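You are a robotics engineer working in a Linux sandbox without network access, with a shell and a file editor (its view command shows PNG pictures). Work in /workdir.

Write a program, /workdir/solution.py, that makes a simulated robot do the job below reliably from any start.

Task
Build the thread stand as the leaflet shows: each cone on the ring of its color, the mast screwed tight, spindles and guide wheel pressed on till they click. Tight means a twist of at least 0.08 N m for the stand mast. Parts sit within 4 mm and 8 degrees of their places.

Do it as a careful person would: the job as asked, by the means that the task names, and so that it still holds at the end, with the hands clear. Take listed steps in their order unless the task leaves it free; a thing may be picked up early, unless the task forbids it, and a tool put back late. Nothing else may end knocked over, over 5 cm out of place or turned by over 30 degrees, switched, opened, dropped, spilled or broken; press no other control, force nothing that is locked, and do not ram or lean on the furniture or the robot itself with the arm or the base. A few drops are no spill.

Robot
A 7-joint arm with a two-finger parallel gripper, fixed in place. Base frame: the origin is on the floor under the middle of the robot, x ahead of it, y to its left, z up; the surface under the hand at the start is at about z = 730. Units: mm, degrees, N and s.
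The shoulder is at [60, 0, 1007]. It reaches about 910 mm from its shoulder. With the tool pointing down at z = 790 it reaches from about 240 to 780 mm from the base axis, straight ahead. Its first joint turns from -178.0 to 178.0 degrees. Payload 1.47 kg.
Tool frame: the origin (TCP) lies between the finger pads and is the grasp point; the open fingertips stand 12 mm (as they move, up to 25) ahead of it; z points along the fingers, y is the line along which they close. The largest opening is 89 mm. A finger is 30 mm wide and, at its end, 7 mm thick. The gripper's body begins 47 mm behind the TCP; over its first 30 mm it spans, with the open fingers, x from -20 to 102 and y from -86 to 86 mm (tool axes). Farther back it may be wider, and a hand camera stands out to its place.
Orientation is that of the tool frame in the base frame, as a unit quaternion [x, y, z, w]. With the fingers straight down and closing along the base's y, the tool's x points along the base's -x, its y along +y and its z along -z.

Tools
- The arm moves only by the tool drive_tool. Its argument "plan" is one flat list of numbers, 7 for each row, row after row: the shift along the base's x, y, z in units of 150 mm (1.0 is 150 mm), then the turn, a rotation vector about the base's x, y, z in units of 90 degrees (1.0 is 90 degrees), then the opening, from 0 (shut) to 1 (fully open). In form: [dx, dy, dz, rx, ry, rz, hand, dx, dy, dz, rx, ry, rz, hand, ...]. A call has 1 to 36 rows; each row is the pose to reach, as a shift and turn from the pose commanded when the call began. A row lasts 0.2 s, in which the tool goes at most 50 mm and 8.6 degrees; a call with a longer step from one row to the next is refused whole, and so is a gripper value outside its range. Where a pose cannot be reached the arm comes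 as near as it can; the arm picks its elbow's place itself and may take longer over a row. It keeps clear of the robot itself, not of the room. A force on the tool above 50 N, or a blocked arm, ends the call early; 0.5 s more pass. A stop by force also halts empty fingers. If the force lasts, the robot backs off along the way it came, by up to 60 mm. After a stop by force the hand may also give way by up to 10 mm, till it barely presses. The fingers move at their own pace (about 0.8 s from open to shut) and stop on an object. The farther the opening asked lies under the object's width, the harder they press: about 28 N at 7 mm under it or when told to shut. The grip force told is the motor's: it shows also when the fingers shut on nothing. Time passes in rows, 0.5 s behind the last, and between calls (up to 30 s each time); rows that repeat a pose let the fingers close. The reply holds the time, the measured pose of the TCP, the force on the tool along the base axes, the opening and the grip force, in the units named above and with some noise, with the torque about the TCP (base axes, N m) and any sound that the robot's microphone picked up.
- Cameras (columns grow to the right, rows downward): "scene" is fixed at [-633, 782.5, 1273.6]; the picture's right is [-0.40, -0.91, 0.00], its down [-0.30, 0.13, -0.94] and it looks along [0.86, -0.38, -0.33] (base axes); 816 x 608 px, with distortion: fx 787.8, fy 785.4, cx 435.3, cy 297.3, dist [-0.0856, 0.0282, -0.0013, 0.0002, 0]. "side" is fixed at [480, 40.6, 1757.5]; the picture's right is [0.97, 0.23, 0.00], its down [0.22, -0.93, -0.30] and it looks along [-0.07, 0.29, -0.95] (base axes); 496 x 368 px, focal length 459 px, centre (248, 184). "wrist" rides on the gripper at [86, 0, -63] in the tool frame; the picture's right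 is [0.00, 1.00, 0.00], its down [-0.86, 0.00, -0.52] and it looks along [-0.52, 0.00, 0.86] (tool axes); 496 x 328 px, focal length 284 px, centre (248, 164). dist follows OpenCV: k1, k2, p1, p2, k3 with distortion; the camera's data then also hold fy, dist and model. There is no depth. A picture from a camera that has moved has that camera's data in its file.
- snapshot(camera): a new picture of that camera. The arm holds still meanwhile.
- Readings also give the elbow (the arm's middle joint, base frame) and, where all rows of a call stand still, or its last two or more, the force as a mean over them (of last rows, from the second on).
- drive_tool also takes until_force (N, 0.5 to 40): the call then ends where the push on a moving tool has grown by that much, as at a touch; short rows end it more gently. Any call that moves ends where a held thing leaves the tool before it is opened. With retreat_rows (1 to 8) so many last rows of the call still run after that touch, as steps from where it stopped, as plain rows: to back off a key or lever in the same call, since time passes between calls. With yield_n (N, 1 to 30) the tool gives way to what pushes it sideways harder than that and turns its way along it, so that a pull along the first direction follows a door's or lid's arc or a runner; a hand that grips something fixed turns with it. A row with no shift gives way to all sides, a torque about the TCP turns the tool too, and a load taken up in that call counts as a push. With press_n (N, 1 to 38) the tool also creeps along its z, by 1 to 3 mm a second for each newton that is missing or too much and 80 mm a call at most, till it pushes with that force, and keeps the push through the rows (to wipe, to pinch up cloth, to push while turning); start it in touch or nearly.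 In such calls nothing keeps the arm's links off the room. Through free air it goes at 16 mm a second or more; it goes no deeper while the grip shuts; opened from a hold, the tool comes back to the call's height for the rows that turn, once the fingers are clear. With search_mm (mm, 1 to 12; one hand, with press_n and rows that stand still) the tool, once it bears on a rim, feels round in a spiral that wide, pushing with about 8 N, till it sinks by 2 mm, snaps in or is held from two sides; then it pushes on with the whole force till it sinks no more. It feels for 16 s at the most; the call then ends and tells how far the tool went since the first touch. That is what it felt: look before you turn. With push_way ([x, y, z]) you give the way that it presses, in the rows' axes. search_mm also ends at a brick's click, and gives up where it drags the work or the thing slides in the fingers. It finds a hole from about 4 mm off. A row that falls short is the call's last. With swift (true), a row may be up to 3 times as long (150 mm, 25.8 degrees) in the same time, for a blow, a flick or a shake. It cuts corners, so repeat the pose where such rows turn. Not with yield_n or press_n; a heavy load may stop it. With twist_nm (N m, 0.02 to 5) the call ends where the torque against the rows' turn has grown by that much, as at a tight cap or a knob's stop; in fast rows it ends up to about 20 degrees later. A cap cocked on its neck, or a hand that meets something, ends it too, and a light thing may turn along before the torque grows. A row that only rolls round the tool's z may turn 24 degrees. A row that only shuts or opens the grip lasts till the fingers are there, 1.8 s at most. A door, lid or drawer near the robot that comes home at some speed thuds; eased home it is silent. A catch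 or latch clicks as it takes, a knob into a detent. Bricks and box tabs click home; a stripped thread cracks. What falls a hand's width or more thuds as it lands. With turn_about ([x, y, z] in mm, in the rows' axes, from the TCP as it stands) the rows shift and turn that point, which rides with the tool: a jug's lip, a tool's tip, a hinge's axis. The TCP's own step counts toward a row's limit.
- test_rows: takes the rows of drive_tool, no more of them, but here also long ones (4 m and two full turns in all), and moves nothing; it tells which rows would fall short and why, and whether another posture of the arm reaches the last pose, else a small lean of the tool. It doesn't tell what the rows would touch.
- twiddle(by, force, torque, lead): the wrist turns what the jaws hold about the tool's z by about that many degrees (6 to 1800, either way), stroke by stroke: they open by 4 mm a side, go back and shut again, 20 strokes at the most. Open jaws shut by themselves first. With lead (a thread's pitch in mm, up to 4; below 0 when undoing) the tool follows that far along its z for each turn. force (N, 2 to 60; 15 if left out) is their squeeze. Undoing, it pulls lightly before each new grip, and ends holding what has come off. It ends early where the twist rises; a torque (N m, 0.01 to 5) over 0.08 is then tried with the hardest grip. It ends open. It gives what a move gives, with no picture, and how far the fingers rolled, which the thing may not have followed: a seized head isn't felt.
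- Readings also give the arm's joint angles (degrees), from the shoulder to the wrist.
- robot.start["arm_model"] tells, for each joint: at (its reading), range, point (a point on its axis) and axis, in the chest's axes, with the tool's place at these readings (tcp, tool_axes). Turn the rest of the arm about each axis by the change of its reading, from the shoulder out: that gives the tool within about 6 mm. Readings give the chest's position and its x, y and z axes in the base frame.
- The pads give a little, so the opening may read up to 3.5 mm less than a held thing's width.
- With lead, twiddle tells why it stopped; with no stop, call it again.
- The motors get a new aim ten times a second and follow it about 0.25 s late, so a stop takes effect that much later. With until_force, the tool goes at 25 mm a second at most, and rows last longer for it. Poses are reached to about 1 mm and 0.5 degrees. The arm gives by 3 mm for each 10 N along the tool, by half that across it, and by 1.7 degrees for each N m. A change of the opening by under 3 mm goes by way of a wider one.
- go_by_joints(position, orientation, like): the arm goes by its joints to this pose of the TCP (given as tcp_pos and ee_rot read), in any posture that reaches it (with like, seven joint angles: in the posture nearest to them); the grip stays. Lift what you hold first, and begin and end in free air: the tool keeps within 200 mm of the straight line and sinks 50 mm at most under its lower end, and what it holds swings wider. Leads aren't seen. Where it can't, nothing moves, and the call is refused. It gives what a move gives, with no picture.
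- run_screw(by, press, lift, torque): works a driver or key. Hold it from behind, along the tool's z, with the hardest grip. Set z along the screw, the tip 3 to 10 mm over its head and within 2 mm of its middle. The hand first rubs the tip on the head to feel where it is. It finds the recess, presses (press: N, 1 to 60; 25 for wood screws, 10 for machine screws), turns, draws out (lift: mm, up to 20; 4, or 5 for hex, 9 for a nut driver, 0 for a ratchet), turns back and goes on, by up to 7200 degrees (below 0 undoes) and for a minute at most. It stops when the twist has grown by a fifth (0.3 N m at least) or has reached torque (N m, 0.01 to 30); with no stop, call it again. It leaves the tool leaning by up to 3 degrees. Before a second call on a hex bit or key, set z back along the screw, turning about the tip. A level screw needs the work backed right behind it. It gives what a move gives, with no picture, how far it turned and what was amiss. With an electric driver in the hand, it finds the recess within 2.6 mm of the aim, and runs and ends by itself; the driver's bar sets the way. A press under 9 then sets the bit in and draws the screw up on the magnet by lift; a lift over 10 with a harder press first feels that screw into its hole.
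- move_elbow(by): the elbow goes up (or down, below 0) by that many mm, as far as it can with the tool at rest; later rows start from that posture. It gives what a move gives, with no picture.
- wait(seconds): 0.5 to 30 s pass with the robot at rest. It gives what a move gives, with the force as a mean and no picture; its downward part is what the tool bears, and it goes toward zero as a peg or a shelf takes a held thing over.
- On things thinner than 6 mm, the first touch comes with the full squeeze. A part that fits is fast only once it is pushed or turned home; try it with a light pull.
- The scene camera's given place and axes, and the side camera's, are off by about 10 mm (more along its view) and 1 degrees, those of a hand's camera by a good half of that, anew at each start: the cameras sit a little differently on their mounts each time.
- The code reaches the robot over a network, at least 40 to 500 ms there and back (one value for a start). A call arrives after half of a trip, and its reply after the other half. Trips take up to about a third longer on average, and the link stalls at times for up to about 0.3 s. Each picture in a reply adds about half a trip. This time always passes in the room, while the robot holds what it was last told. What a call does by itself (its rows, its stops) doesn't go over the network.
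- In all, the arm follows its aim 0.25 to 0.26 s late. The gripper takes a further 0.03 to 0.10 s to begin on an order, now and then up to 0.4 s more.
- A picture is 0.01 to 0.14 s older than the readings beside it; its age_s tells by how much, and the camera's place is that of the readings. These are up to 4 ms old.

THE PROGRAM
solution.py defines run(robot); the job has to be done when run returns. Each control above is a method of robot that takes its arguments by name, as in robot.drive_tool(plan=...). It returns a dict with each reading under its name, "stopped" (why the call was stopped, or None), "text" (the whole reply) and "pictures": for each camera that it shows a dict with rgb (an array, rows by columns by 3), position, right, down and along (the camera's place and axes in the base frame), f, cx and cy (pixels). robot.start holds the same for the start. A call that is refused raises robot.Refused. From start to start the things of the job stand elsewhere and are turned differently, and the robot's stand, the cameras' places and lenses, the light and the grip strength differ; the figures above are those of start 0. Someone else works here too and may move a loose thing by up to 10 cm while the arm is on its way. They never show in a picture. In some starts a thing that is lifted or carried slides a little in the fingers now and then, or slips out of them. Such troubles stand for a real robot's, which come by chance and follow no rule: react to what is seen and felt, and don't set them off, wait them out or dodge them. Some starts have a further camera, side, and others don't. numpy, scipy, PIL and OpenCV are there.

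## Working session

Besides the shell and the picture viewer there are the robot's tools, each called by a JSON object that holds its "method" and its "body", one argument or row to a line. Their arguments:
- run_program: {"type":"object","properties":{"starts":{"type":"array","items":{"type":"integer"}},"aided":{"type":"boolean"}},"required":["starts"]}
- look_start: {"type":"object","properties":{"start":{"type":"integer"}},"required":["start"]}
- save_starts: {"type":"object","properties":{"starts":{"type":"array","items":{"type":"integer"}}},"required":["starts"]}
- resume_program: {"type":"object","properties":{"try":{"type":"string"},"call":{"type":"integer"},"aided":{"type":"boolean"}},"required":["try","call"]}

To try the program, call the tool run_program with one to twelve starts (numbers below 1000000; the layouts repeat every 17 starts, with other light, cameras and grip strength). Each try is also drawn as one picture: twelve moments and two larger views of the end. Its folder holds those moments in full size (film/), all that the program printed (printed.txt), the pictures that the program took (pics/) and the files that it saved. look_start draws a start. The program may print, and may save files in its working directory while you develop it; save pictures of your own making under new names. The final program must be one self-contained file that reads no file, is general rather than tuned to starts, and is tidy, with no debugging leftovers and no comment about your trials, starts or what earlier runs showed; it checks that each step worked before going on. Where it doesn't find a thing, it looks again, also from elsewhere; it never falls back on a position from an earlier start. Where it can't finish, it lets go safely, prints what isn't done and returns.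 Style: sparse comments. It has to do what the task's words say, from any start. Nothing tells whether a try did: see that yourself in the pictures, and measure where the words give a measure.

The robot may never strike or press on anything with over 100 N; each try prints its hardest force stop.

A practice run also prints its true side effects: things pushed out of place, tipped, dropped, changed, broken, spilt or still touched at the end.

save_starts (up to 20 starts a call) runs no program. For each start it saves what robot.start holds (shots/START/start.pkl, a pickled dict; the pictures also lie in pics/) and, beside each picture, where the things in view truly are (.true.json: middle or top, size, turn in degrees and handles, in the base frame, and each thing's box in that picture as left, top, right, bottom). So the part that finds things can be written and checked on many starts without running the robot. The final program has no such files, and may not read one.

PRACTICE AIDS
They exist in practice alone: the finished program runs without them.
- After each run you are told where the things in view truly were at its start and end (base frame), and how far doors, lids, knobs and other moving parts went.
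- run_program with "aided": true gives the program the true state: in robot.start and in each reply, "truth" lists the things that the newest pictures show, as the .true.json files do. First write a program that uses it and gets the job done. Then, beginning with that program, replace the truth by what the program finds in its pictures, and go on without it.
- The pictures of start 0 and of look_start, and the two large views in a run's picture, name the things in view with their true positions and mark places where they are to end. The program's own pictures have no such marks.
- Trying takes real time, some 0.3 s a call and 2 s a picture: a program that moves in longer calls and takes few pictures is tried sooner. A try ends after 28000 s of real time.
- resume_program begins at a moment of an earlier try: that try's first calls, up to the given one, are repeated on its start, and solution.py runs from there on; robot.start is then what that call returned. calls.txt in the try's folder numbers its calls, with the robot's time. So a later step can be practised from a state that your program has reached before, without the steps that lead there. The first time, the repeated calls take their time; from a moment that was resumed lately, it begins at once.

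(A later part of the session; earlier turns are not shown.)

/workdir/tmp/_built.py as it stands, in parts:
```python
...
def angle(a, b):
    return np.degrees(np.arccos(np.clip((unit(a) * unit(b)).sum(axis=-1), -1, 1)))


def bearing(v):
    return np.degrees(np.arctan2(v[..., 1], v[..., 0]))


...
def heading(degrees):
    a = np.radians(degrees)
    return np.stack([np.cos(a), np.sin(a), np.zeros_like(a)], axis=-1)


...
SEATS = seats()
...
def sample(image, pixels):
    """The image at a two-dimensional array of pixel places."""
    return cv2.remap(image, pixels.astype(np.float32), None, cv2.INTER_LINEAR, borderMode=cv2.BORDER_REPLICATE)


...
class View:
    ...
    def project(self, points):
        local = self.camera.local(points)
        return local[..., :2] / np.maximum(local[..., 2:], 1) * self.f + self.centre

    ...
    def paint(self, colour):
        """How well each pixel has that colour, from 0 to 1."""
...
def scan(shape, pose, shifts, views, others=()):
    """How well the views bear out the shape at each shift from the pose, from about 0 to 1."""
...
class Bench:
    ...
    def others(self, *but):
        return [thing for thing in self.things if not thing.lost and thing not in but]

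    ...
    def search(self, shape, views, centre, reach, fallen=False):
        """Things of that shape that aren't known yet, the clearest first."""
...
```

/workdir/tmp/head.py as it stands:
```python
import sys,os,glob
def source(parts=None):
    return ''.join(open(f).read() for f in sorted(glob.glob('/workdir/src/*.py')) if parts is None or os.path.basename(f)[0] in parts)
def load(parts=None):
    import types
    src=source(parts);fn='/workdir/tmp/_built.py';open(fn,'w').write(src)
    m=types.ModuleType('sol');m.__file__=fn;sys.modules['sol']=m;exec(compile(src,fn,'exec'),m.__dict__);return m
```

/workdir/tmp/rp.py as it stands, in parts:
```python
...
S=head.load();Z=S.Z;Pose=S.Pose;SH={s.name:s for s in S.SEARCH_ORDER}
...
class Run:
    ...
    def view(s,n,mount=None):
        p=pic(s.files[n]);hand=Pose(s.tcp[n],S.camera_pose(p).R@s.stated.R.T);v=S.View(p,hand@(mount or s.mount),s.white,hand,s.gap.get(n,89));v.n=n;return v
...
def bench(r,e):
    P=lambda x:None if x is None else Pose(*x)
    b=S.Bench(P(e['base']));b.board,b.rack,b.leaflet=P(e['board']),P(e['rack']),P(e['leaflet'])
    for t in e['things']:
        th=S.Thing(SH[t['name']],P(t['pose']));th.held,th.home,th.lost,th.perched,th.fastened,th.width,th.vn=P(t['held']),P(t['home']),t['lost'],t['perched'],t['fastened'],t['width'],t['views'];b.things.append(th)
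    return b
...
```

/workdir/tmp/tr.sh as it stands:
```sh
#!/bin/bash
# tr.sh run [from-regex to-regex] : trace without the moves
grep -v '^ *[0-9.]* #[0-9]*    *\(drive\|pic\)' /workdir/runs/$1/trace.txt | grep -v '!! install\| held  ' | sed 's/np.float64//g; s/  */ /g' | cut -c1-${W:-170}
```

{"method": "run_program", "body": {
  "starts": [80,81,82,83,84,85,86,87]
}}

```text
start 80: the program ran to its end; ended at 1052 s after 596 calls; force stops 0; side effects: none; picture: runs/027_start80/film.png
truly, at the start (base frame, mm): felt pad middle [202.0, 576.0, 746.0], turned -45.0 degrees; cone holder middle [389.0, 534.0, 761.0], turned -133.0 degrees; gold thread cone middle [286.0, 236.0, 772.0], turned -89.0 degrees; cone retainer middle [464.0, 97.0, 744.0], turned -26.0 degrees; felt pad middle [402.0, 725.0, 735.0], turned 43.0 degrees; cone holder middle [392.0, 663.0, 743.0], turned -32.0 degrees; green thread cone middle [265.0, 640.0, 783.0], turned -45.0 degrees; cone retainer middle [417.0, 117.0, 737.0], turned 117.0 degrees; felt pad middle [358.0, 156.0, 735.0], turned 137.0 degrees; cone holder middle [263.0, 503.0, 761.0], turned -62.0 degrees; blue thread cone middle [78.0, 456.0, 772.0], turned 110.0 degrees; cone retainer middle [737.0, 257.0, 748.0], turned 13.0 degrees; cone spindle middle [536.0, 253.0, 810.0], turned -45.0 degrees; cone spindle middle [502.0, 219.0, 810.0], turned -45.0 degrees; cone spindle middle [468.0, 185.0, 810.0], turned -45.0 degrees; stand mast middle [598.0, 315.0, 836.0], turned -45.0 degrees
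truly, at the end (base frame, mm): felt pad middle [484.0, 413.0, 766.0], turned -70.0 degrees; cone holder middle [457.0, 315.0, 791.0], turned -116.0 degrees; gold thread cone middle [386.0, 388.0, 813.0], turned -62.0 degrees; cone retainer middle [386.0, 386.0, 863.0], turned 158.0 degrees; felt pad middle [385.0, 386.0, 766.0], turned 39.0 degrees; cone holder middle [386.0, 386.0, 791.0], turned -156.0 degrees; green thread cone middle [457.0, 316.0, 813.0], turned -82.0 degrees; cone retainer middle [457.0, 315.0, 863.0], turned 100.0 degrees; felt pad middle [457.0, 315.0, 766.0], turned -176.0 degrees; cone holder middle [484.0, 412.0, 791.0], turned -63.0 degrees; blue thread cone middle [484.0, 412.0, 813.0], turned 89.0 degrees; cone retainer middle [483.0, 412.0, 863.0], turned 44.0 degrees; cone spindle middle [386.0, 386.0, 815.0], turned 0.0 degrees; cone spindle middle [457.0, 315.0, 815.0], turned -19.0 degrees; cone spindle middle [483.0, 412.0, 815.0], turned -4.0 degrees; stand mast middle [442.0, 371.0, 861.0], turned -13.0 degrees
Trying again: the fingers didn't get hold of the felt pad.
Trying again: the felt pad slipped out of the fingers.
Trying again: the felt pad isn't where it was.
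Trying again: the green cone slipped out of the fingers.
Trying again: the gold cone slipped out of the fingers.
Trying again: the guide wheel slipped out of the fingers.

start 81: the program ran to its end; ended at 896 s after 452 calls; force stops 0; side effects: none; picture: runs/027_start81/film.png
truly, at the start (base frame, mm): felt pad middle [252.0, 274.0, 735.0], turned -106.0 degrees; cone holder middle [118.0, 397.0, 750.0], turned 4.0 degrees; gold thread cone middle [365.0, 557.0, 783.0], turned -119.0 degrees; cone retainer middle [296.0, 218.0, 737.0], turned -11.0 degrees; felt pad middle [195.0, 446.0, 746.0], turned 118.0 degrees; cone holder middle [353.0, 255.0, 761.0], turned -57.0 degrees; green thread cone middle [265.0, 640.0, 783.0], turned -45.0 degrees; cone retainer middle [460.0, 82.0, 737.0], turned -126.0 degrees; felt pad middle [320.0, 457.0, 746.0], turned -45.0 degrees; cone holder middle [409.0, 213.0, 761.0], turned 24.0 degrees; blue thread cone middle [29.0, 435.0, 753.0], turned -43.0 degrees; cone retainer middle [523.0, 18.0, 737.0], turned 170.0 degrees; cone spindle middle [536.0, 253.0, 810.0], turned -45.0 degrees; cone spindle middle [502.0, 219.0, 810.0], turned -45.0 degrees; cone spindle middle [468.0, 185.0, 810.0], turned -45.0 degrees; stand mast middle [598.0, 315.0, 836.0], turned -45.0 degrees
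truly, at the end (base frame, mm): felt pad middle [386.0, 386.0, 766.0], turned -93.0 degrees; cone holder middle [483.0, 412.0, 791.0], turned -83.0 degrees; gold thread cone middle [386.0, 385.0, 813.0], turned -126.0 degrees; cone retainer middle [483.0, 412.0, 863.0], turned 5.0 degrees; felt pad middle [457.0, 315.0, 766.0], turned 43.0 degrees; cone holder middle [457.0, 315.0, 791.0], turned -69.0 degrees; green thread cone middle [458.0, 315.0, 813.0], turned -125.0 degrees; cone retainer middle [386.0, 386.0, 863.0], turned -51.0 degrees; felt pad middle [483.0, 413.0, 766.0], turned -105.0 degrees; cone holder middle [386.0, 386.0, 791.0], turned 54.0 degrees; blue thread cone middle [484.0, 411.0, 813.0], turned -7.0 degrees; cone retainer middle [457.0, 315.0, 863.0], turned -128.0 degrees; cone spindle middle [483.0, 412.0, 815.0], turned -63.0 degrees; cone spindle middle [386.0, 386.0, 815.0], turned -123.0 degrees; cone spindle middle [457.0, 315.0, 815.0], turned -15.0 degrees; stand mast middle [442.0, 371.0, 861.0], turned -45.0 degrees
Trying again: the spindle slipped out of the fingers.
Trying again: the felt pad slipped out of the fingers.
Trying again: the cone holder slipped out of the fingers.

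start 82: the program ran to its end; ended at 1651 s after 689 calls; force stops 0; side effects: none; picture: runs/027_start82/film.png
truly, at the start (base frame, mm): felt pad middle [96.0, 682.0, 746.0], turned -45.0 degrees; cone holder middle [137.0, 552.0, 761.0], turned 47.0 degrees; gold thread cone middle [229.0, 811.0, 777.0], turned 28.0 degrees; cone retainer middle [339.0, 224.0, 744.0], turned 76.0 degrees; felt pad middle [155.0, 623.0, 746.0], turned -45.0 degrees; cone holder middle [81.0, 507.0, 761.0], turned -50.0 degrees; green thread cone middle [159.0, 746.0, 783.0], turned -45.0 degrees; cone retainer middle [218.0, 331.0, 737.0], turned 99.0 degrees; felt pad middle [146.0, 410.0, 743.0], turned 124.0 degrees; cone holder middle [279.0, 254.0, 750.0], turned -176.0 degrees; blue thread cone middle [220.0, 685.0, 783.0], turned -45.0 degrees; cone retainer middle [522.0, 141.0, 743.0], turned 78.0 degrees; cone spindle middle [430.0, 359.0, 810.0], turned -45.0 degrees; cone spindle middle [396.0, 325.0, 810.0], turned -45.0 degrees; cone spindle middle [362.0, 291.0, 810.0], turned -45.0 degrees; stand mast middle [492.0, 421.0, 836.0], turned -45.0 degrees
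truly, at the end (base frame, mm): felt pad middle [350.0, 416.0, 766.0], turned -76.0 degrees; cone holder middle [377.0, 511.0, 791.0], turned 14.0 degrees; gold thread cone middle [279.0, 486.0, 813.0], turned 13.0 degrees; cone retainer middle [279.0, 488.0, 863.0], turned -144.0 degrees; felt pad middle [377.0, 511.0, 766.0], turned -92.0 degrees; cone holder middle [349.0, 415.0, 791.0], turned -113.0 degrees; green thread cone middle [350.0, 416.0, 813.0], turned -75.0 degrees; cone retainer middle [377.0, 512.0, 863.0], turned 75.0 degrees; felt pad middle [279.0, 488.0, 766.0], turned 94.0 degrees; cone holder middle [279.0, 487.0, 791.0], turned -131.0 degrees; blue thread cone middle [376.0, 510.0, 813.0], turned -109.0 degrees; cone retainer middle [349.0, 415.0, 863.0], turned -178.0 degrees; cone spindle middle [279.0, 488.0, 815.0], turned -164.0 degrees; cone spindle middle [377.0, 512.0, 815.0], turned 4.0 degrees; cone spindle middle [349.0, 415.0, 815.0], turned 5.0 degrees; stand mast middle [335.0, 472.0, 866.0], turned 66.0 degrees
Trying again: the spindle slipped out of the fingers.
Trying again: the felt pad slipped out of the fingers.
Trying again: the fingers didn't get hold of the cone holder.
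Trying again: the green cone slipped out of the fingers.
Trying again: the retainer slipped out of the fingers.
Trying again: the mast slipped out of the fingers.
Not finished: the mast wasn't found. Still to be fitted: mast, guide wheel.

start 83: the program ran to its end; ended at 1124 s after 553 calls; force stops 0; side effects: none; picture: runs/027_start83/film.png
truly, at the start (base frame, mm): felt pad middle [118.0, 574.0, 746.0], turned 80.0 degrees; cone holder middle [206.0, 414.0, 750.0], turned -107.0 degrees; gold thread cone middle [318.0, 650.0, 783.0], turned 95.0 degrees; cone retainer middle [653.0, 179.0, 737.0], turned 96.0 degrees; felt pad middle [226.0, 623.0, 746.0], turned -45.0 degrees; cone holder middle [256.0, 438.0, 761.0], turned 111.0 degrees; green thread cone middle [230.0, 746.0, 783.0], turned -45.0 degrees; cone retainer middle [679.0, 398.0, 744.0], turned 176.0 degrees; felt pad middle [148.0, 485.0, 744.0], turned 28.0 degrees; cone holder middle [298.0, 300.0, 750.0], turned -180.0 degrees; blue thread cone middle [317.0, 796.0, 777.0], turned 107.0 degrees; cone retainer middle [602.0, 152.0, 744.0], turned 39.0 degrees; cone spindle middle [501.0, 359.0, 810.0], turned -45.0 degrees; cone spindle middle [467.0, 325.0, 810.0], turned -45.0 degrees; cone spindle middle [433.0, 291.0, 810.0], turned -45.0 degrees; stand mast middle [562.0, 421.0, 836.0], turned -45.0 degrees
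truly, at the end (base frame, mm): felt pad middle [416.0, 417.0, 766.0], turned 49.0 degrees; cone holder middle [346.0, 489.0, 791.0], turned -125.0 degrees; gold thread cone middle [345.0, 488.0, 813.0], turned 8.0 degrees; cone retainer middle [445.0, 512.0, 863.0], turned -146.0 degrees; felt pad middle [444.0, 512.0, 766.0], turned -47.0 degrees; cone holder middle [416.0, 416.0, 791.0], turned 47.0 degrees; green thread cone middle [417.0, 417.0, 813.0], turned -32.0 degrees; cone retainer middle [347.0, 490.0, 863.0], turned -130.0 degrees; felt pad middle [346.0, 489.0, 766.0], turned 11.0 degrees; cone holder middle [444.0, 512.0, 791.0], turned -122.0 degrees; blue thread cone middle [443.0, 511.0, 813.0], turned 32.0 degrees; cone retainer middle [416.0, 416.0, 863.0], turned 123.0 degrees; cone spindle middle [416.0, 417.0, 815.0], turned -77.0 degrees; cone spindle middle [347.0, 490.0, 815.0], turned -1.0 degrees; cone spindle middle [445.0, 513.0, 815.0], turned -90.0 degrees; stand mast middle [388.0, 513.0, 770.0], turned 176.0 degrees
Trying again: the felt pad slipped out of the fingers.
Trying again: the mast slipped out of the fingers.
Trying again: the arm met something on its way.
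Not finished: the mast wasn't found. Still to be fitted: mast, guide wheel.

start 84: the program ran to its end; ended at 833 s after 437 calls; force stops 0; side effects: none; picture: runs/027_start84/film.png
truly, at the start (base frame, mm): felt pad middle [343.0, 250.0, 743.0], turned 138.0 degrees; cone holder middle [502.0, 177.0, 761.0], turned -42.0 degrees; gold thread cone middle [689.0, 260.0, 772.0], turned 85.0 degrees; cone retainer middle [372.0, -301.0, 748.0], turned 155.0 degrees; felt pad middle [513.0, 268.0, 746.0], turned -119.0 degrees; cone holder middle [388.0, -51.0, 761.0], turned 124.0 degrees; green thread cone middle [606.0, 220.0, 783.0], turned -77.0 degrees; cone retainer middle [429.0, -443.0, 737.0], turned 145.0 degrees; felt pad middle [324.0, 118.0, 735.0], turned -145.0 degrees; cone holder middle [323.0, 29.0, 750.0], turned 57.0 degrees; blue thread cone middle [504.0, 104.0, 783.0], turned -10.0 degrees; cone retainer middle [601.0, -277.0, 748.0], turned -33.0 degrees; cone spindle middle [508.0, -200.0, 810.0], turned -90.0 degrees; cone spindle middle [460.0, -200.0, 810.0], turned -90.0 degrees; cone spindle middle [412.0, -200.0, 810.0], turned -90.0 degrees; stand mast middle [595.0, -200.0, 836.0], turned -90.0 degrees
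truly, at the end (base frame, mm): felt pad middle [496.0, 0.0, 766.0], turned 65.0 degrees; cone holder middle [496.0, 0.0, 791.0], turned -22.0 degrees; gold thread cone middle [496.0, 0.0, 813.0], turned -5.0 degrees; cone retainer middle [583.0, -50.0, 863.0], turned -144.0 degrees; felt pad middle [582.0, -50.0, 766.0], turned -178.0 degrees; cone holder middle [584.0, -50.0, 791.0], turned 144.0 degrees; green thread cone middle [497.0, -100.0, 813.0], turned -148.0 degrees; cone retainer middle [496.0, -101.0, 863.0], turned -177.0 degrees; felt pad middle [496.0, -100.0, 766.0], turned -143.0 degrees; cone holder middle [496.0, -101.0, 791.0], turned 52.0 degrees; blue thread cone middle [584.0, -49.0, 813.0], turned -43.0 degrees; cone retainer middle [401.0, 111.0, 748.0], turned -16.0 degrees; cone spindle middle [583.0, -50.0, 815.0], turned -54.0 degrees; cone spindle middle [496.0, -100.0, 815.0], turned -50.0 degrees; cone spindle middle [496.0, 0.0, 815.0], turned -86.0 degrees; stand mast middle [525.0, -50.0, 861.0], turned -91.0 degrees
Trying again: the spindle slipped out of the fingers.
Trying again: the retainer slipped out of the fingers.
Trying again: the guide wheel slipped out of the fingers.

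start 85: the program ran to its end; ended at 1446 s after 699 calls; force stops 0; side effects: none; picture: runs/027_start85/film.png
truly, at the start (base frame, mm): felt pad middle [314.0, 284.0, 735.0], turned 117.0 degrees; cone holder middle [279.0, 369.0, 761.0], turned -6.0 degrees; gold thread cone middle [165.0, 427.0, 772.0], turned -89.0 degrees; cone retainer middle [426.0, 179.0, 737.0], turned -23.0 degrees; felt pad middle [332.0, 517.0, 746.0], turned -45.0 degrees; cone holder middle [209.0, 528.0, 761.0], turned 125.0 degrees; green thread cone middle [368.0, 639.0, 783.0], turned -98.0 degrees; cone retainer middle [809.0, 239.0, 748.0], turned -158.0 degrees; felt pad middle [391.0, 457.0, 746.0], turned -45.0 degrees; cone holder middle [342.0, 384.0, 761.0], turned 52.0 degrees; blue thread cone middle [465.0, 559.0, 783.0], turned 155.0 degrees; cone retainer middle [578.0, 156.0, 748.0], turned -42.0 degrees; cone spindle middle [607.0, 253.0, 810.0], turned -45.0 degrees; cone spindle middle [573.0, 219.0, 810.0], turned -45.0 degrees; cone spindle middle [539.0, 185.0, 810.0], turned -45.0 degrees; stand mast middle [668.0, 315.0, 836.0], turned -45.0 degrees
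truly, at the end (base frame, mm): felt pad middle [554.0, 412.0, 766.0], turned 145.0 degrees; cone holder middle [457.0, 386.0, 791.0], turned -23.0 degrees; gold thread cone middle [458.0, 385.0, 813.0], turned 142.0 degrees; cone retainer middle [554.0, 412.0, 863.0], turned 67.0 degrees; felt pad middle [456.0, 386.0, 766.0], turned -74.0 degrees; cone holder middle [553.0, 412.0, 791.0], turned 68.0 degrees; green thread cone middle [528.0, 315.0, 813.0], turned -158.0 degrees; cone retainer middle [456.0, 387.0, 863.0], turned 7.0 degrees; felt pad middle [528.0, 315.0, 766.0], turned -45.0 degrees; cone holder middle [527.0, 315.0, 791.0], turned 16.0 degrees; blue thread cone middle [554.0, 411.0, 813.0], turned 121.0 degrees; cone retainer middle [527.0, 315.0, 863.0], turned -40.0 degrees; cone spindle middle [554.0, 412.0, 815.0], turned -7.0 degrees; cone spindle middle [528.0, 315.0, 815.0], turned -79.0 degrees; cone spindle middle [457.0, 386.0, 815.0], turned -48.0 degrees; stand mast middle [513.0, 371.0, 861.0], turned -62.0 degrees
Trying again: the spindle slipped out of the fingers.
Trying again: the cone holder slipped out of the fingers.
Trying again: the blue cone slipped out of the fingers.
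Trying again: the gold cone slipped out of the fingers.
Trying again: the retainer slipped out of the fingers.
Trying again: the retainer isn't where it was.
Trying again: the fingers can't get round the retainer.
Trying again: the fingers can't get round the retainer.
Trying again: the retainer isn't where it was.
Trying again: the fingers can't get round the retainer.
Trying again: the retainer isn't where it was.
Trying again: the fingers didn't get hold of the retainer.
Trying again: the fingers can't get round the retainer.

start 86: the program ran to its end; ended at 788 s after 415 calls; force stops 0; side effects: none; picture: runs/027_start86/film.png
truly, at the start (base frame, mm): felt pad middle [434.0, 266.0, 746.0], turned -3.0 degrees; cone holder middle [318.0, -11.0, 750.0], turned -85.0 degrees; gold thread cone middle [584.0, 172.0, 783.0], turned -52.0 degrees; cone retainer middle [463.0, -299.0, 748.0], turned -155.0 degrees; felt pad middle [338.0, 207.0, 742.0], turned -69.0 degrees; cone holder middle [470.0, 192.0, 761.0], turned 135.0 degrees; green thread cone middle [642.0, 270.0, 783.0], turned 146.0 degrees; cone retainer middle [318.0, -71.0, 737.0], turned 180.0 degrees; felt pad middle [500.0, 97.0, 746.0], turned -90.0 degrees; cone holder middle [389.0, -9.0, 761.0], turned -155.0 degrees; blue thread cone middle [384.0, 114.0, 783.0], turned 57.0 degrees; cone retainer middle [547.0, -197.0, 748.0], turned -180.0 degrees; cone spindle middle [508.0, -200.0, 810.0], turned -90.0 degrees; cone spindle middle [460.0, -200.0, 810.0], turned -90.0 degrees; cone spindle middle [412.0, -200.0, 810.0], turned -90.0 degrees; stand mast middle [595.0, -200.0, 836.0], turned -90.0 degrees
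truly, at the end (base frame, mm): felt pad middle [497.0, -100.0, 766.0], turned -79.0 degrees; cone holder middle [496.0, 0.0, 791.0], turned -98.0 degrees; gold thread cone middle [497.0, 0.0, 813.0], turned -53.0 degrees; cone retainer middle [496.0, -100.0, 863.0], turned -80.0 degrees; felt pad middle [496.0, 0.0, 766.0], turned -142.0 degrees; cone holder middle [583.0, -50.0, 791.0], turned 122.0 degrees; green thread cone middle [497.0, -102.0, 813.0], turned 148.0 degrees; cone retainer middle [583.0, -50.0, 863.0], turned 134.0 degrees; felt pad middle [583.0, -50.0, 766.0], turned -135.0 degrees; cone holder middle [497.0, -101.0, 791.0], turned 141.0 degrees; blue thread cone middle [583.0, -50.0, 813.0], turned -7.0 degrees; cone retainer middle [496.0, 0.0, 863.0], turned -134.0 degrees; cone spindle middle [496.0, -100.0, 815.0], turned -71.0 degrees; cone spindle middle [496.0, 0.0, 815.0], turned 140.0 degrees; cone spindle middle [583.0, -50.0, 815.0], turned 131.0 degrees; stand mast middle [525.0, -50.0, 861.0], turned -96.0 degrees
Trying again: the spindle slipped out of the fingers.
Trying again: the spindle slipped out of the fingers.

start 87: the program ran to its end; ended at 1097 s after 619 calls; force stops 0; side effects: none; picture: runs/027_start87/film.png
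truly, at the start (base frame, mm): felt pad middle [386.0, 771.0, 742.0], turned 110.0 degrees; cone holder middle [390.0, 548.0, 761.0], turned -154.0 degrees; gold thread cone middle [458.0, 589.0, 783.0], turned -45.0 degrees; cone retainer middle [544.0, 175.0, 748.0], turned -87.0 degrees; felt pad middle [212.0, 577.0, 746.0], turned -76.0 degrees; cone holder middle [357.0, 387.0, 761.0], turned -103.0 degrees; green thread cone middle [306.0, 541.0, 783.0], turned 128.0 degrees; cone retainer middle [494.0, 209.0, 744.0], turned 27.0 degrees; felt pad middle [248.0, 443.0, 742.0], turned 158.0 degrees; cone holder middle [440.0, 237.0, 750.0], turned 95.0 degrees; blue thread cone middle [397.0, 650.0, 783.0], turned -45.0 degrees; cone retainer middle [619.0, 195.0, 748.0], turned 90.0 degrees; cone spindle middle [607.0, 324.0, 810.0], turned -45.0 degrees; cone spindle middle [573.0, 290.0, 810.0], turned -45.0 degrees; cone spindle middle [539.0, 256.0, 810.0], turned -45.0 degrees; stand mast middle [668.0, 385.0, 836.0], turned -45.0 degrees
truly, at the end (base frame, mm): felt pad middle [528.0, 385.0, 766.0], turned -143.0 degrees; cone holder middle [527.0, 386.0, 791.0], turned -173.0 degrees; gold thread cone middle [457.0, 457.0, 813.0], turned -4.0 degrees; cone retainer middle [457.0, 456.0, 863.0], turned -66.0 degrees; felt pad middle [554.0, 482.0, 766.0], turned -152.0 degrees; cone holder middle [554.0, 483.0, 791.0], turned -63.0 degrees; green thread cone middle [529.0, 386.0, 813.0], turned 77.0 degrees; cone retainer middle [472.0, 415.0, 768.0], turned 118.0 degrees; felt pad middle [457.0, 457.0, 766.0], turned 97.0 degrees; cone holder middle [456.0, 457.0, 791.0], turned 128.0 degrees; blue thread cone middle [553.0, 482.0, 813.0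], turned -67.0 degrees; cone retainer middle [554.0, 482.0, 863.0], turned 108.0 degrees; cone spindle middle [554.0, 483.0, 815.0], turned -7.0 degrees; cone spindle middle [457.0, 457.0, 815.0], turned 68.0 degrees; cone spindle middle [528.0, 386.0, 815.0], turned -64.0 degrees; stand mast middle [513.0, 442.0, 861.0], turned -49.0 degrees
Trying again: the spindle slipped out of the fingers.
Trying again: the spindle has shifted in the fingers.
Trying again: the felt pad slipped out of the fingers.
Trying again: the cone holder slipped out of the fingers.
Trying again: the green cone slipped out of the fingers.
Trying again: the retainer slipped out of the fingers.
Trying again: the retainer slipped out of the fingers.
Trying again: the guide wheel slipped out of the fingers.
```

```bash
cd /workdir; export OMP_NUM_THREADS=1 OPENBLAS_NUM_THREADS=1; for s in 84 87; do echo == $s; W=190 tmp/tr.sh 027_start$s | awk '/install 12 /{p=1} /install 15 /{p=0} p'; done
```

```text
== 84
 539.2 #313 ==== install 12 retainer
 543.7 #316 inspected retainer [372.3 -301.3 741.0] tilt 0.0@-137 mid [ 372.3 -301.3 748. ]
 552.2 #321 picked retainer cost 2.1 width 26.6 gap 26.9 tool tilt 0 [0.4 -0.0 27.6] lean 0.1
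 556.2 #324 measured [0.5 -0.2 27.5] lean -0.4
 567.5 #332 confirm True lift -0.5 lost False
 567.5 #332 installed True
 567.5 #332 ==== install 13 retainer
 573.3 #335 inspected retainer [428.9 -443.2 730.0] tilt 0.0@-78 mid [ 428.9 -443.2 737. ]
 581.4 #340 picked retainer cost 2.0 width 26.6 gap 27.2 tool tilt 0 [-0.2 0.0 26.9] lean 0.1
 585.3 #343 measured [-0.3 -0.2 26.8] lean 0.5
 595.6 #351 confirm True lift 0.0 lost False
 595.6 #351 installed True
 595.6 #351 ==== install 14 retainer
 600.1 #354 inspected retainer [601.0 -277.1 741.0] tilt 0.0@-81 mid [ 601. -277.1 748. ]
 609.3 #359 picked retainer cost 4.0 width 26.6 gap 26.6 tool tilt 0 [-9.8 -0.0 27.5] lean 0.1
 609.3 #362 DROPPED retainer row 16 of 18 [495.4, -10.3, 962.2] 0.0
 623.6 #367 confirm True lift -2.0 lost False
 623.6 #367 installed True
== 87
 733.1 #432 ==== install 12 retainer
 737.6 #435 inspected retainer [619.5 195.1 741.0] tilt 0.0@134 mid [619.5 195.1 748. ]
 747.8 #442 picked retainer cost 3.7 width 26.6 gap 26.6 tool tilt 0 [9.6 -0.0 27.4] lean 0.1
 751.4 #445 measured [9.7 0.1 27.2] lean -0.5
 759.4 #451 confirm True lift 0.0 lost False
 759.4 #451 installed True
 759.4 #451 ==== install 13 retainer
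 763.5 #454 inspected retainer [543.8 174.5 741.0] tilt 0.0@125 mid [543.8 174.5 748. ]
 775.0 #463 picked retainer cost 2.0 width 26.6 gap 27.0 tool tilt 0 [0.1 0.0 27.1] lean 0.3
 775.0 #466 DROPPED retainer row 11 of 11 [526.3, 386.2, 932.2] 0.0
 787.1 #471 confirm True lift -2.0 lost False
 787.1 #471 installed True
 787.1 #471 ==== install 14 retainer
 795.1 #474 inspected retainer [497.0 212.4 738.6] tilt 39.7@-135 mid [493.8 209.3 744. ]
 805.1 #481 picked retainer cost 7.9 width 26.6 gap 26.8 tool tilt 24 [-1.8 0.0 29.5] lean 15.2
 805.1 #484 DROPPED retainer row 18 of 19 [453.1, 460.7, 930.8] 0.0
 826.6 #495 confirm False lift -2.5 lost True
 826.6 #495 installed False
 826.6 #495 ==== install 14 retainer
 826.6 #495 LOST retainer [457.3 456.8 853.5] tilt 0.1@-89
 837.5 #502 go_by 0 assume<unwind<travel<look [420.1, 350.8, 1175.3] F [-1.0, 0.5, -0.8] gap 0.1 J3 2 J7 0 
 843.7 #508 identify ['retainer'] {} True [('retainer', '[549.9 303.7 741.0] tilt 0.0@103', 0.72)]
 850.0 #511 inspected retainer [549.7 304.1 741.0] tilt 0.0@-2 mid [549.7 304.1 748. ]
 859.2 #518 picked retainer cost 6.9 width 26.6 gap 26.6 tool tilt 15 [11.9 0.0 29.5] lean -15.1
 862.1 #521 measured [12.1 0.1 29.5] lean -15.4
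 869.7 #527 confirm True lift 0.0 lost False
 869.7 #527 installed True
```

```bash
cd /workdir; export OMP_NUM_THREADS=1 OPENBLAS_NUM_THREADS=1; cat tmp/sh.py; grep -n 'pic' runs/027_start84/trace.txt | awk '$2>=595 || $1>0' | grep -E '#(33[0-3]|35[01]|36[3-7]) ' ; grep -E '#(46[7-9]|47[01]|48[5-9]|49[0-5]) +pic' runs/027_start87/trace.txt; ls runs/027_start84/pics | tail -5
```

```text
# sh.py scale cols run:n ... : pictures side by side
from rp import *
sc,cols=float(sys.argv[1]),int(sys.argv[2]);ims=[];R={}
for a in sys.argv[3:]:
    name,ns=a.split(':');r=R.setdefault(name,Run(name))
    for n in ns.split(','):
        if n.startswith('c'):
            n=[int(m.group(2)) for l in r.trace if (m:=re.search(r'#(\d+) +pic (\d+) ',l)) and int(m.group(1))>=int(n[1:])][0]
        im=cv2.resize(cv2.imread(r.files[int(n)]),None,fx=sc,fy=sc,interpolation=cv2.INTER_CUBIC);cv2.putText(im,f'{name[-2:]}:{n}',(4,16),0,.55,(0,0,255),2);ims.append(im)
while len(ims)%cols: ims.append(ims[0]*0)
cv2.imwrite('o.jpg',np.vstack([np.hstack(ims[i:i+cols]) for i in range(0,len(ims),cols)]))
385: 567.5 #332   pic 61 picture<confirm<install<persist
408: 595.6 #351   pic 64 picture<confirm<install<persist
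424: 623.6 #367   pic 66 picture<look<confirm<install
 787.1 #471   pic 81 picture<look<confirm<install
 818.6 #489   pic 83 picture<look<confirm<install
 822.0 #492   pic 84 picture<look<confirm<install
 826.6 #495   pic 85 picture<look<confirm<install
468_wrist.png
476_wrist.json
476_wrist.png
483_wrist.json
483_wrist.png
```

```bash
cd /workdir/tmp; export OMP_NUM_THREADS=1 OPENBLAS_NUM_THREADS=1; python3 sh.py 1.5 2 027_start84:64,66 027_start87:81,83; cat rp.py
```

```text
import sys;sys.path.insert(0,'/workdir/tmp')
import head,json,glob,re,cv2,numpy as np,pickle,os
np.set_printoptions(precision=1,suppress=True,linewidth=200)
S=head.load();Z=S.Z;Pose=S.Pose;SH={s.name:s for s in S.SEARCH_ORDER}
def pic(f):
    d=json.load(open(f.replace('.png','.json')));d['rgb']=cv2.imread(f)[...,::-1].copy()
    for a,b in(('f','fx'),('f','focal')):
        if a not in d and b in d: d[a]=d[b]
    return d
class Run:
    def __init__(s,name):
        s.dir='/workdir/runs/'+name;s.files=sorted(glob.glob(s.dir+'/pics/*_wrist.png'),key=lambda f:int(os.path.basename(f).split('_')[0]))
        s.trace=open(s.dir+'/trace.txt').read().split('\n');s.gap={};gap=89;s.tcp={};last=None
        for l in s.trace:
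            if m:=re.search(r' gap ([\d.]+) J3',l): gap=float(m.group(1))
            if m:=re.search(r'\[([-\d.]+), ([-\d.]+), ([-\d.]+)\] F',l): last=np.array(m.groups(),float)
            if m:=re.search(r'  pic (\d+) ',l): s.gap[int(m.group(1))]=gap;s.tcp[int(m.group(1))]=last
        s.ev=pickle.load(open(s.dir+'/events.pkl','rb')) if os.path.exists(s.dir+'/events.pkl') else None
        if s.ev: s.stated=Pose(*s.ev['stated']);s.mount=Pose(*s.ev['mount']);s.white=s.ev['white'];return
        st=pickle.load(open('/workdir/shots/%d/start.pkl'%(int(name.split('start')[1])%17),'rb'))
        s.stated=Pose(st['tcp_pos'],S.Chain(st).tool.R).inverse()@S.camera_pose(st['pictures']['wrist'])
        l=[l for l in s.trace if 'calibrated' in l][-1];a,b=[np.array(x.split(),float) for x in re.findall(r'\[([^\]]*)\]',l)[:2]]
        s.mount=Pose(s.stated.at(a),S.turn(b)@s.stated.R);s.white=1.
    def view(s,n,mount=None):
        p=pic(s.files[n]);hand=Pose(s.tcp[n],S.camera_pose(p).R@s.stated.R.T);v=S.View(p,hand@(mount or s.mount),s.white,hand,s.gap.get(n,89));v.n=n;return v
def draw(view,items,scale=2,crop=None):
    im=cv2.resize(np.clip(view.rgb,0,255).astype(np.uint8),None,fx=scale,fy=scale,interpolation=cv2.INTER_CUBIC)[...,::-1].copy()
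    for shape,pose,col in items:
        for q in view.project(shape.outline(pose,view.camera.p)[0]): cv2.circle(im,tuple(np.round(((q+.5)*scale-.5)*16).astype(int)),16,col,-1,cv2.LINE_AA,4)
    if crop is not None:
        c=((view.project(crop[0])+.5)*scale).astype(int);r=crop[1]*scale;im=cv2.copyMakeBorder(im,r,r,r,r,cv2.BORDER_CONSTANT);c=c.clip(0,np.array(im.shape[1::-1])-2*r);im=im[c[1]:c[1]+2*r,c[0]:c[0]+2*r]
    return im
def held(x,z,lean): return Pose([x,0,z],S.frame(np.array([np.sin(np.radians(lean)),0,-np.cos(np.radians(lean))])))

def bench(r,e):
    P=lambda x:None if x is None else Pose(*x)
    b=S.Bench(P(e['base']));b.board,b.rack,b.leaflet=P(e['board']),P(e['rack']),P(e['leaflet'])
    for t in e['things']:
        th=S.Thing(SH[t['name']],P(t['pose']));th.held,th.home,th.lost,th.perched,th.fastened,th.width,th.vn=P(t['held']),P(t['home']),t['lost'],t['perched'],t['fastened'],t['width'],t['views'];b.things.append(th)
    return b
def builder(r,e):
    import types
    b=S.Builder.__new__(S.Builder);st=pickle.load(open('/workdir/shots/0/start.pkl','rb'))
    b.arm=S.Arm(types.SimpleNamespace(start={**st,'stopped':None,'text':''}));b.arm.joints=e['joints'];b.arm.aim=b.arm.tool=Pose(*e['aim']);b.carried=[];b.base_moved=b.watching=False;b.done=e['done'];b.mount=r.mount
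    b.bench=bench(r,e);b.planner=S.Planner(b.arm,b.bench);b.planner.ceiling=-99;return b
```

View /workdir/tmp/o.jpg

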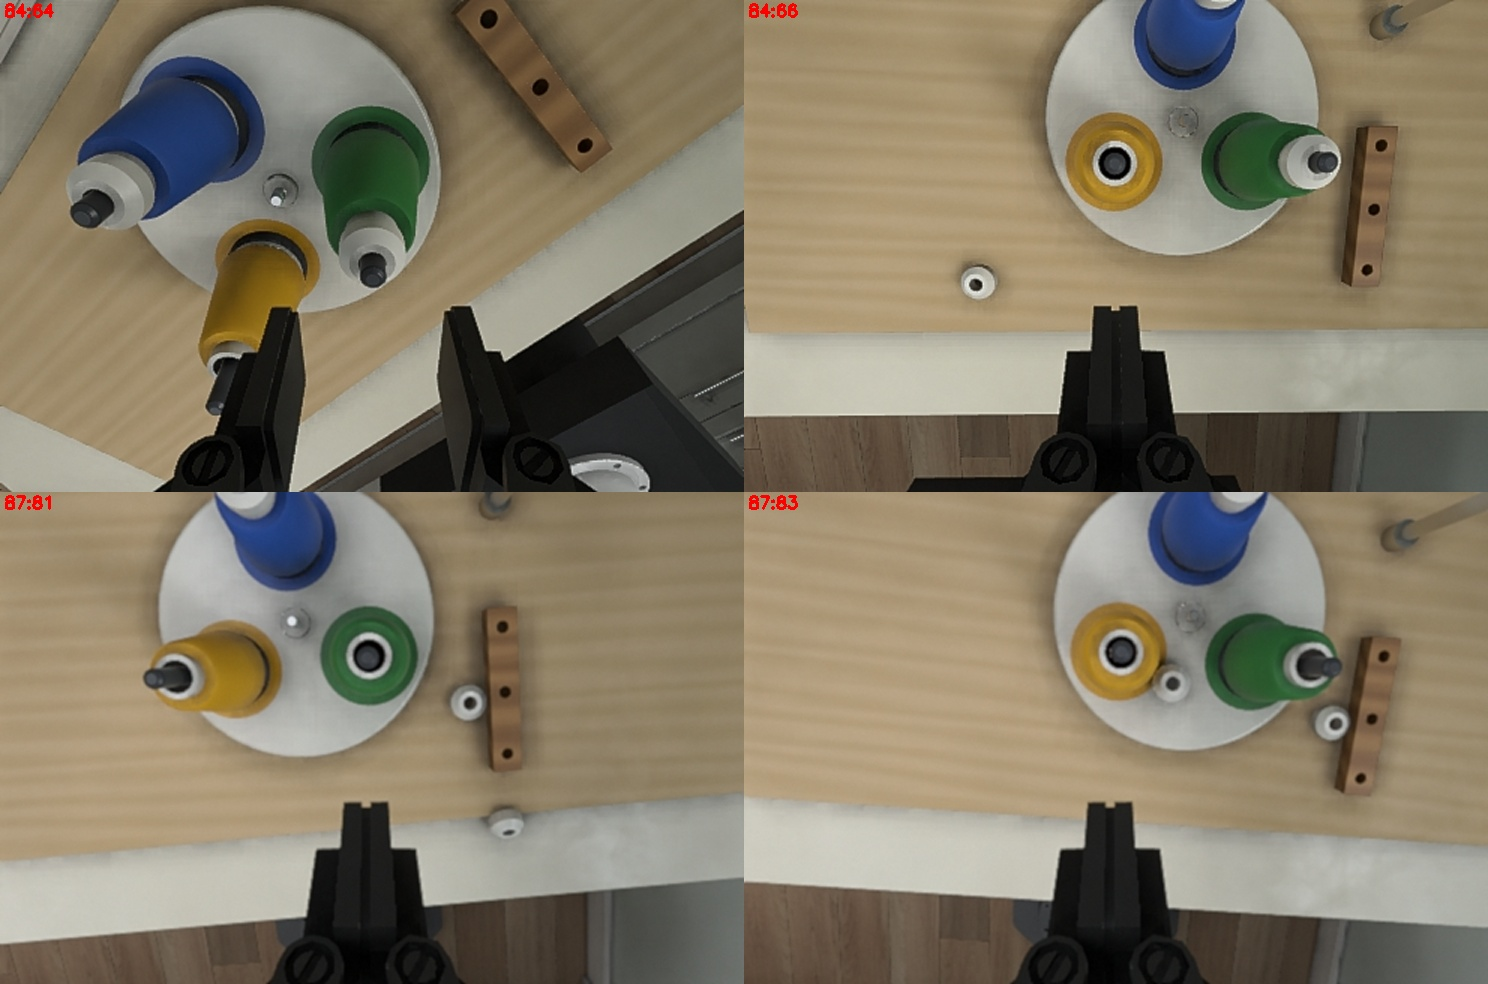

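```bash
cd /workdir/tmp; export OMP_NUM_THREADS=1 OPENBLAS_NUM_THREADS=1; cat > t50.py <<'E'
from rp import *
import sys
for name in sorted(os.path.basename(d) for p in sys.argv[1:] for d in glob.glob('/workdir/runs/'+p+'*')):
    r=Run(name)
    if not r.ev: continue
    ev=r.ev['list']
    for i,e in enumerate(ev):
        if e['kind']=='confirm' and 12<=e['done']<=14:
            b=bench(r,e);th=b.things[e['index']] if e['index'] is not None else None
            nxt=ev[i+1]['pic'] if i+1<len(ev) else e['pic']+1
            out=[]
            ns=[int(m.group(1)) for l in r.trace if (m:=re.search(r'  pic (\d+) .*confirm',l)) and e['pic']<int(m.group(1))<=nxt]
            for n in ns:
                v=r.view(n);home=b.base@S.SEATS[e['done']].home
                def ring(rad,z):
                    pts=home.p+Z*z+rad*S.heading(S.bearing(v.camera.p-home.p)+np.arange(-70,71,10))
                    return S.sample(v.rgb.max(axis=2),v.project(pts)[None])[0]
                pts=home.p+6.8*S.heading(S.bearing(v.camera.p-home.p)+np.arange(-70,71,10))
                dark=S.sample(v.paint('dark'),v.project(pts)[None]).mean()
                lifts=np.outer(np.arange(-4,12,.5),Z);sc=S.scan(S.RETAINER,home,lifts,[v],b.others(th))
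                out.append('%d: slant %2d dark %.2f ratio %.2f lift %.1f sc %.2f at0 %.2f'%(n,S.angle(v.camera.p-home.p,Z),dark,np.median(ring(6.8,0))/np.percentile(v.rgb.max(axis=2),80),lifts[sc.argmax(),2],sc.max(),sc[8]))
            print(name,e['done'],'LOST' if th is not None and th.lost else '    ',' | '.join(out))
E
python3 t50.py 027 026 023 022 021 020 2>&1 | cut -c1-230
```

```text
020_start47 12      95: slant 31 dark 0.00 ratio 0.95 lift 0.5 sc 0.58 at0 0.58
020_start47 13      98: slant 32 dark 0.00 ratio 1.03 lift -0.5 sc 0.60 at0 0.60
020_start47 14      105: slant 31 dark 0.00 ratio 0.85 lift 0.0 sc 0.64 at0 0.64
020_start48 12      108: slant 28 dark 0.00 ratio 0.89 lift -1.5 sc 0.65 at0 0.58
020_start48 13      115: slant 29 dark 0.00 ratio 0.90 lift -1.5 sc 0.66 at0 0.59
020_start48 14      118: slant 45 dark 0.00 ratio 1.00 lift 0.0 sc 0.61 at0 0.61
020_start49 12      74: slant 33 dark 0.00 ratio 0.81 lift -1.0 sc 0.58 at0 0.52
020_start49 13      77: slant 18 dark 0.00 ratio 0.87 lift -1.0 sc 0.63 at0 0.63
020_start49 14      80: slant  4 dark 0.01 ratio 0.77 lift 3.5 sc 0.71 at0 0.67
020_start51 12      119: slant 32 dark 0.00 ratio 1.01 lift 0.0 sc 0.66 at0 0.66
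020_start51 13      122: slant 32 dark 0.00 ratio 1.05 lift 0.5 sc 0.64 at0 0.63
020_start51 14      125: slant 50 dark 0.00 ratio 0.93 lift 0.5 sc 0.66 at0 0.62
020_start54 12      81: slant 29 dark 0.00 ratio 1.13 lift 0.5 sc 0.70 at0 0.69
020_start54 13      84: slant 47 dark 0.00 ratio 0.90 lift -0.5 sc 0.67 at0 0.66
020_start54 14      89: slant 26 dark 0.00 ratio 0.88 lift -0.5 sc 0.67 at0 0.66
Traceback (most recent call last):
  File "/workdir/tmp/t50.py", line 4, in <module>
    r=Run(name)
  File "/workdir/tmp/rp.py", line 13, in __init__
    s.trace=open(s.dir+'/trace.txt').read().split('\n');s.gap={};gap=89;s.tcp={};last=None
            ~~~~^^^^^^^^^^^^^^^^^^^^
FileNotFoundError: [Errno 2] No such file or directory: '/workdir/runs/021_start53/trace.txt'
```

```bash
cd /workdir/tmp; export OMP_NUM_THREADS=1 OPENBLAS_NUM_THREADS=1; sed -i 's/^    r=Run(name)/    if not os.path.exists("\/workdir\/runs\/"+name+"\/events.pkl"): continue\n    r=Run(name)/' t50.py; python3 t50.py 027 026 025 024 023 022 021 2>&1 | cut -c1-230 > o1.txt; grep -E 'LOST|\|' o1.txt; echo; grep -v -E 'LOST|\|' o1.txt | awk '{for(i=1;i<=NF;i++) if($i=="ratio") print $(i+1),$0}' | sort -n | head -8; wc -l o1.txt
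```

```text
024_start56 14      63: slant 103 dark 0.89 ratio 0.44 lift 0.0 sc 0.49 at0 0.49 | 64: slant 19 dark 0.00 ratio 0.97 lift -0.5 sc 0.58 at0 0.58
027_start84 14 LOST 66: slant  0 dark 0.55 ratio 0.02 lift -4.0 sc 0.54 at0 0.50
027_start87 13 LOST 81: slant  0 dark 0.59 ratio 0.04 lift -4.0 sc 0.52 at0 0.49
027_start87 14 LOST 83: slant  1 dark 1.00 ratio 0.05 lift -4.0 sc 0.60 at0 0.56 | 84: slant 18 dark 1.00 ratio 0.23 lift -4.0 sc 0.56 at0 0.51 | 85: slant 19 dark 0.92 ratio 0.24 lift -4.0 sc 0.55 at0 0.48

0.75 025_start69 12      54: slant 33 dark 0.00 ratio 0.75 lift -1.0 sc 0.58 at0 0.55
0.75 027_start80 14      104: slant 21 dark 0.01 ratio 0.75 lift -1.5 sc 0.56 at0 0.51
0.76 027_start80 12      98: slant 26 dark 0.00 ratio 0.76 lift 0.0 sc 0.51 at0 0.51
0.76 027_start82 14      82: slant 47 dark 0.00 ratio 0.76 lift 0.5 sc 0.57 at0 0.54
0.77 027_start80 13      101: slant 29 dark 0.00 ratio 0.77 lift 0.0 sc 0.60 at0 0.60
0.78 025_start67 14      65: slant 32 dark 0.00 ratio 0.78 lift 1.0 sc 0.63 at0 0.60
0.79 024_start56 12      55: slant 30 dark 0.00 ratio 0.79 lift 0.0 sc 0.61 at0 0.61
0.79 024_start63 12      67: slant 28 dark 0.00 ratio 0.79 lift 0.0 sc 0.63 at0 0.63
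84 o1.txt
```

```bash
cd /workdir; export OMP_NUM_THREADS=1 OPENBLAS_NUM_THREADS=1; for s in 82 83; do echo == $s; W=190 tmp/tr.sh 027_start$s | awk '/install 15 /{p=1} p'; done; grep -E 'pic .*(confirm|seek)' runs/027_start82/trace.txt | tail -22 | head -9;  grep -E 'pic .*(confirm|seek)' runs/027_start83/trace.txt | tail -22 | head -9
```

```text
== 82
 935.4 #458 ==== install 15 mast
 942.3 #461 inspected mast [491.7 420.6 741.0] tilt 0.0@-118 mid [491.7 420.6 836.2]
 955.5 #467 picked mast cost 0.6 width 24.4 gap 24.7 tool tilt 0 [0.2 0.0 175.6] lean -0.2
 955.5 #470 DROPPED mast row 3 of 11 [492.6, 421.0, 1025.5] 0.0
 963.9 #472 installed False
 963.9 #472 ==== install 15 mast
 963.9 #472 LOST mast [492.1 421.6 849.9] tilt 0.4@-67
 976.4 #481 identify ['mast'] {} False [('retainer', '[376.8 518.5 856.0] tilt 0.0@0', 0.75)]
 976.4 #481 identify ['mast'] {'fallen': True} False [('retainer', '[376.8 518.5 856.0] tilt 0.0@0', 0.75)]
1069.8 #517 identify ['mast'] {} False [('retainer', '[376.8 518.5 856.0] tilt 0.0@0', 0.75)]
1069.8 #517 identify ['mast'] {'fallen': True} True [('mast', '[494.9 424.0 749.3] tilt 71.2@48', (0.46))]
1098.4 #520 inspected mast [495.0 423.8 749.6] tilt 71.1@48 mid [554.3 491.7 780.3]
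1112.8 #525 picked mast cost 18.7 width 10.4 gap 10.8 tool tilt 18 [-125.7 0.0 21.9] lean 90.0
1120.9 #528 measured [-125.6 -1.1 21.8] lean 90.0
1145.8 #540 confirm False lift 6.1 lost True
1145.8 #540 installed False
1145.8 #540 ==== install 15 mast
1145.8 #540 LOST mast [334.5 475.7 771.1] tilt 0.6@52
1161.6 #549 identify ['mast'] {} False [('retainer', '[376.8 518.5 856.0] tilt 0.0@0', 0.75)]
1161.6 #549 identify ['mast'] {'fallen': True} False [('retainer', '[376.8 518.5 856.0] tilt 0.0@0', 0.75)]
1272.4 #585 identify ['mast'] {} False [('retainer', '[376.8 518.5 856.0] tilt 0.0@0', 0.75)]
1272.4 #585 identify ['mast'] {'fallen': True} False [('retainer', '[376.8 518.5 856.0] tilt 0.0@0', 0.75)]
1318.1 #594 identify ['mast'] {} False [('retainer', '[376.8 518.5 856.0] tilt 0.0@0', 0.75)]
1318.1 #594 identify ['mast'] {'fallen': True} False [('retainer', '[376.8 518.5 856.0] tilt 0.0@0', 0.75)]
1413.8 #630 identify ['mast'] {} False [('retainer', '[376.8 518.5 856.0] tilt 0.0@0', 0.75)]
1413.8 #630 identify ['mast'] {'fallen': True} False [('retainer', '[376.8 518.5 856.0] tilt 0.0@0', 0.75)]
1459.0 #639 identify ['mast'] {} False [('retainer', '[376.8 518.5 856.0] tilt 0.0@0', 0.75)]
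1459.0 #639 identify ['mast'] {'fallen': True} False [('retainer', '[376.8 518.5 856.0] tilt 0.0@0', 0.75)]
1503.1 #649 go_by 0 assume<unwind<travel<look [311.6, 434.9, 1176.0] F [0.3, 0.4, 0.2] gap 0.0 J3 1 J7 0 
1578.1 #679 identify ['mast'] {} False [('retainer', '[376.8 518.5 856.0] tilt 0.0@0', 0.75)]
1578.1 #679 identify ['mast'] {'fallen': True} False [('retainer', '[376.8 518.5 856.0] tilt 0.0@0', 0.75)]
1623.3 #688 identify ['mast'] {} False [('retainer', '[376.8 518.5 856.0] tilt 0.0@0', 0.75)]
1623.3 #688 identify ['mast'] {'fallen': True} False [('retainer', '[376.8 518.5 856.0] tilt 0.0@0', 0.75)]
1623.3 #688 !! catch_up Unfinished the mast wasn't found
1623.3 #688 !! catch_up Unfinished the mast wasn't found
1650.5 #689 cpu 517.781487773
== 83
 576.2 #341 ==== install 15 mast
 582.1 #344 inspected mast [562.2 421.0 741.0] tilt 0.0@15 mid [562.2 421. 836.2]
 591.9 #349 picked mast cost 0.7 width 24.4 gap 24.9 tool tilt 0 [0.7 -0.0 175.6] lean 0.1
 591.9 #352 DROPPED mast row 10 of 11 [406.7, 478.5, 975.3] 0.0
 613.6 #363 confirm False lift -0.3 lost True
 613.6 #363 installed False
 613.6 #363 ==== install 15 mast
 613.6 #363 LOST mast [406.6 478.6 764.7] tilt 0.2@-107
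 626.1 #372 identify ['mast'] {} False [('felt pad', '[421.6 421.4 761.0] tilt 0.0@0', 0.76)]
 626.1 #372 identify ['mast'] {'fallen': True} True [('mast', '[431.1 489.6 780.9] tilt 99.2@-44', (0.55))]
 640.2 #375 inspected mast [428.8 488.0 779.1] tilt 98.4@-43 mid [496.7 422.7 765.1]
 655.5 #381 picked mast cost 11.2 width 10.4 gap 11.0 tool tilt 68 [49.7 -0.0 131.4] lean -29.7
 662.3 #384 measured [50.1 -0.1 131.1] lean -30.0
 690.2 #401 !! relocate_base Setback the arm met something on its way
 690.2 #401 !! confirm Setback the arm met something on its way
 690.2 #401 !! confirm Setback the arm met something on its way
 691.9 #402 ==== install 15 mast
 691.9 #402 LOST mast [406.6 477.5 765.0] tilt 0.0@0
 700.4 #408 RELOCATED base [402.4 473.5 761.0] tilt 0.0@35 yaw 43.2
 713.0 #417 identify ['mast'] {} False [('felt pad', '[415.7 417.0 761.0] tilt 0.0@35', 0.76)]
 713.0 #417 identify ['mast'] {'fallen': True} False [('felt pad', '[415.7 417.0 761.0] tilt 0.0@35', 0.76)]
 809.8 #453 identify ['mast'] {} False [('felt pad', '[415.7 417.0 761.0] tilt 0.0@35', 0.76)]
 809.8 #453 identify ['mast'] {'fallen': True} False [('felt pad', '[415.7 417.0 761.0] tilt 0.0@35', 0.76)]
 841.9 #462 identify ['mast'] {} False [('felt pad', '[415.7 417.0 761.0] tilt 0.0@35', 0.76)]
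 841.9 #462 identify ['mast'] {'fallen': True} False [('felt pad', '[415.7 417.0 761.0] tilt 0.0@35', 0.76)]
 933.7 #498 identify ['mast'] {} False [('felt pad', '[415.7 417.0 761.0] tilt 0.0@35', 0.76)]
 933.7 #498 identify ['mast'] {'fallen': True} False [('felt pad', '[415.7 417.0 761.0] tilt 0.0@35', 0.76)]
 975.4 #507 identify ['mast'] {} False [('felt pad', '[415.7 417.0 761.0] tilt 0.0@35', 0.76)]
 975.4 #507 identify ['mast'] {'fallen': True} False [('felt pad', '[415.7 417.0 761.0] tilt 0.0@35', 0.76)]
1073.9 #543 identify ['mast'] {} False [('felt pad', '[415.7 417.0 761.0] tilt 0.0@35', 0.76)]
1073.9 #543 identify ['mast'] {'fallen': True} False [('felt pad', '[415.7 417.0 761.0] tilt 0.0@35', 0.76)]
1104.1 #552 identify ['mast'] {} False [('felt pad', '[415.7 417.0 761.0] tilt 0.0@35', 0.76)]
1104.1 #552 identify ['mast'] {'fallen': True} False [('felt pad', '[415.7 417.0 761.0] tilt 0.0@35', 0.76)]
1104.1 #552 !! catch_up Unfinished the mast wasn't found
1104.1 #552 !! catch_up Unfinished the mast wasn't found
1124.0 #553 cpu 466.380598949
1145.8 #540   pic 103 picture<look<confirm<install
1152.2 #543   pic 104 picture<look<seek<catch_up
1156.7 #546   pic 105 picture<look<seek<catch_up
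1161.6 #549   pic 106 picture<look<seek<catch_up
1262.8 #579   pic 116 picture<look<seek<catch_up
1267.3 #582   pic 117 picture<look<seek<catch_up
1272.4 #585   pic 118 picture<look<seek<catch_up
1308.9 #588   pic 119 picture<look<seek<catch_up
1313.4 #591   pic 120 picture<look<seek<catch_up
 684.9 #398   pic 78 picture<look<relocate_base<confirm
 705.8 #411   pic 81 picture<look<seek<catch_up
 709.2 #414   pic 82 picture<look<seek<catch_up
 713.0 #417   pic 83 picture<look<seek<catch_up
 803.1 #447   pic 93 picture<look<seek<catch_up
 806.2 #450   pic 94 picture<look<seek<catch_up
 809.8 #453   pic 95 picture<look<seek<catch_up
 834.8 #456   pic 96 picture<look<seek<catch_up
 838.0 #459   pic 97 picture<look<seek<catch_up
```

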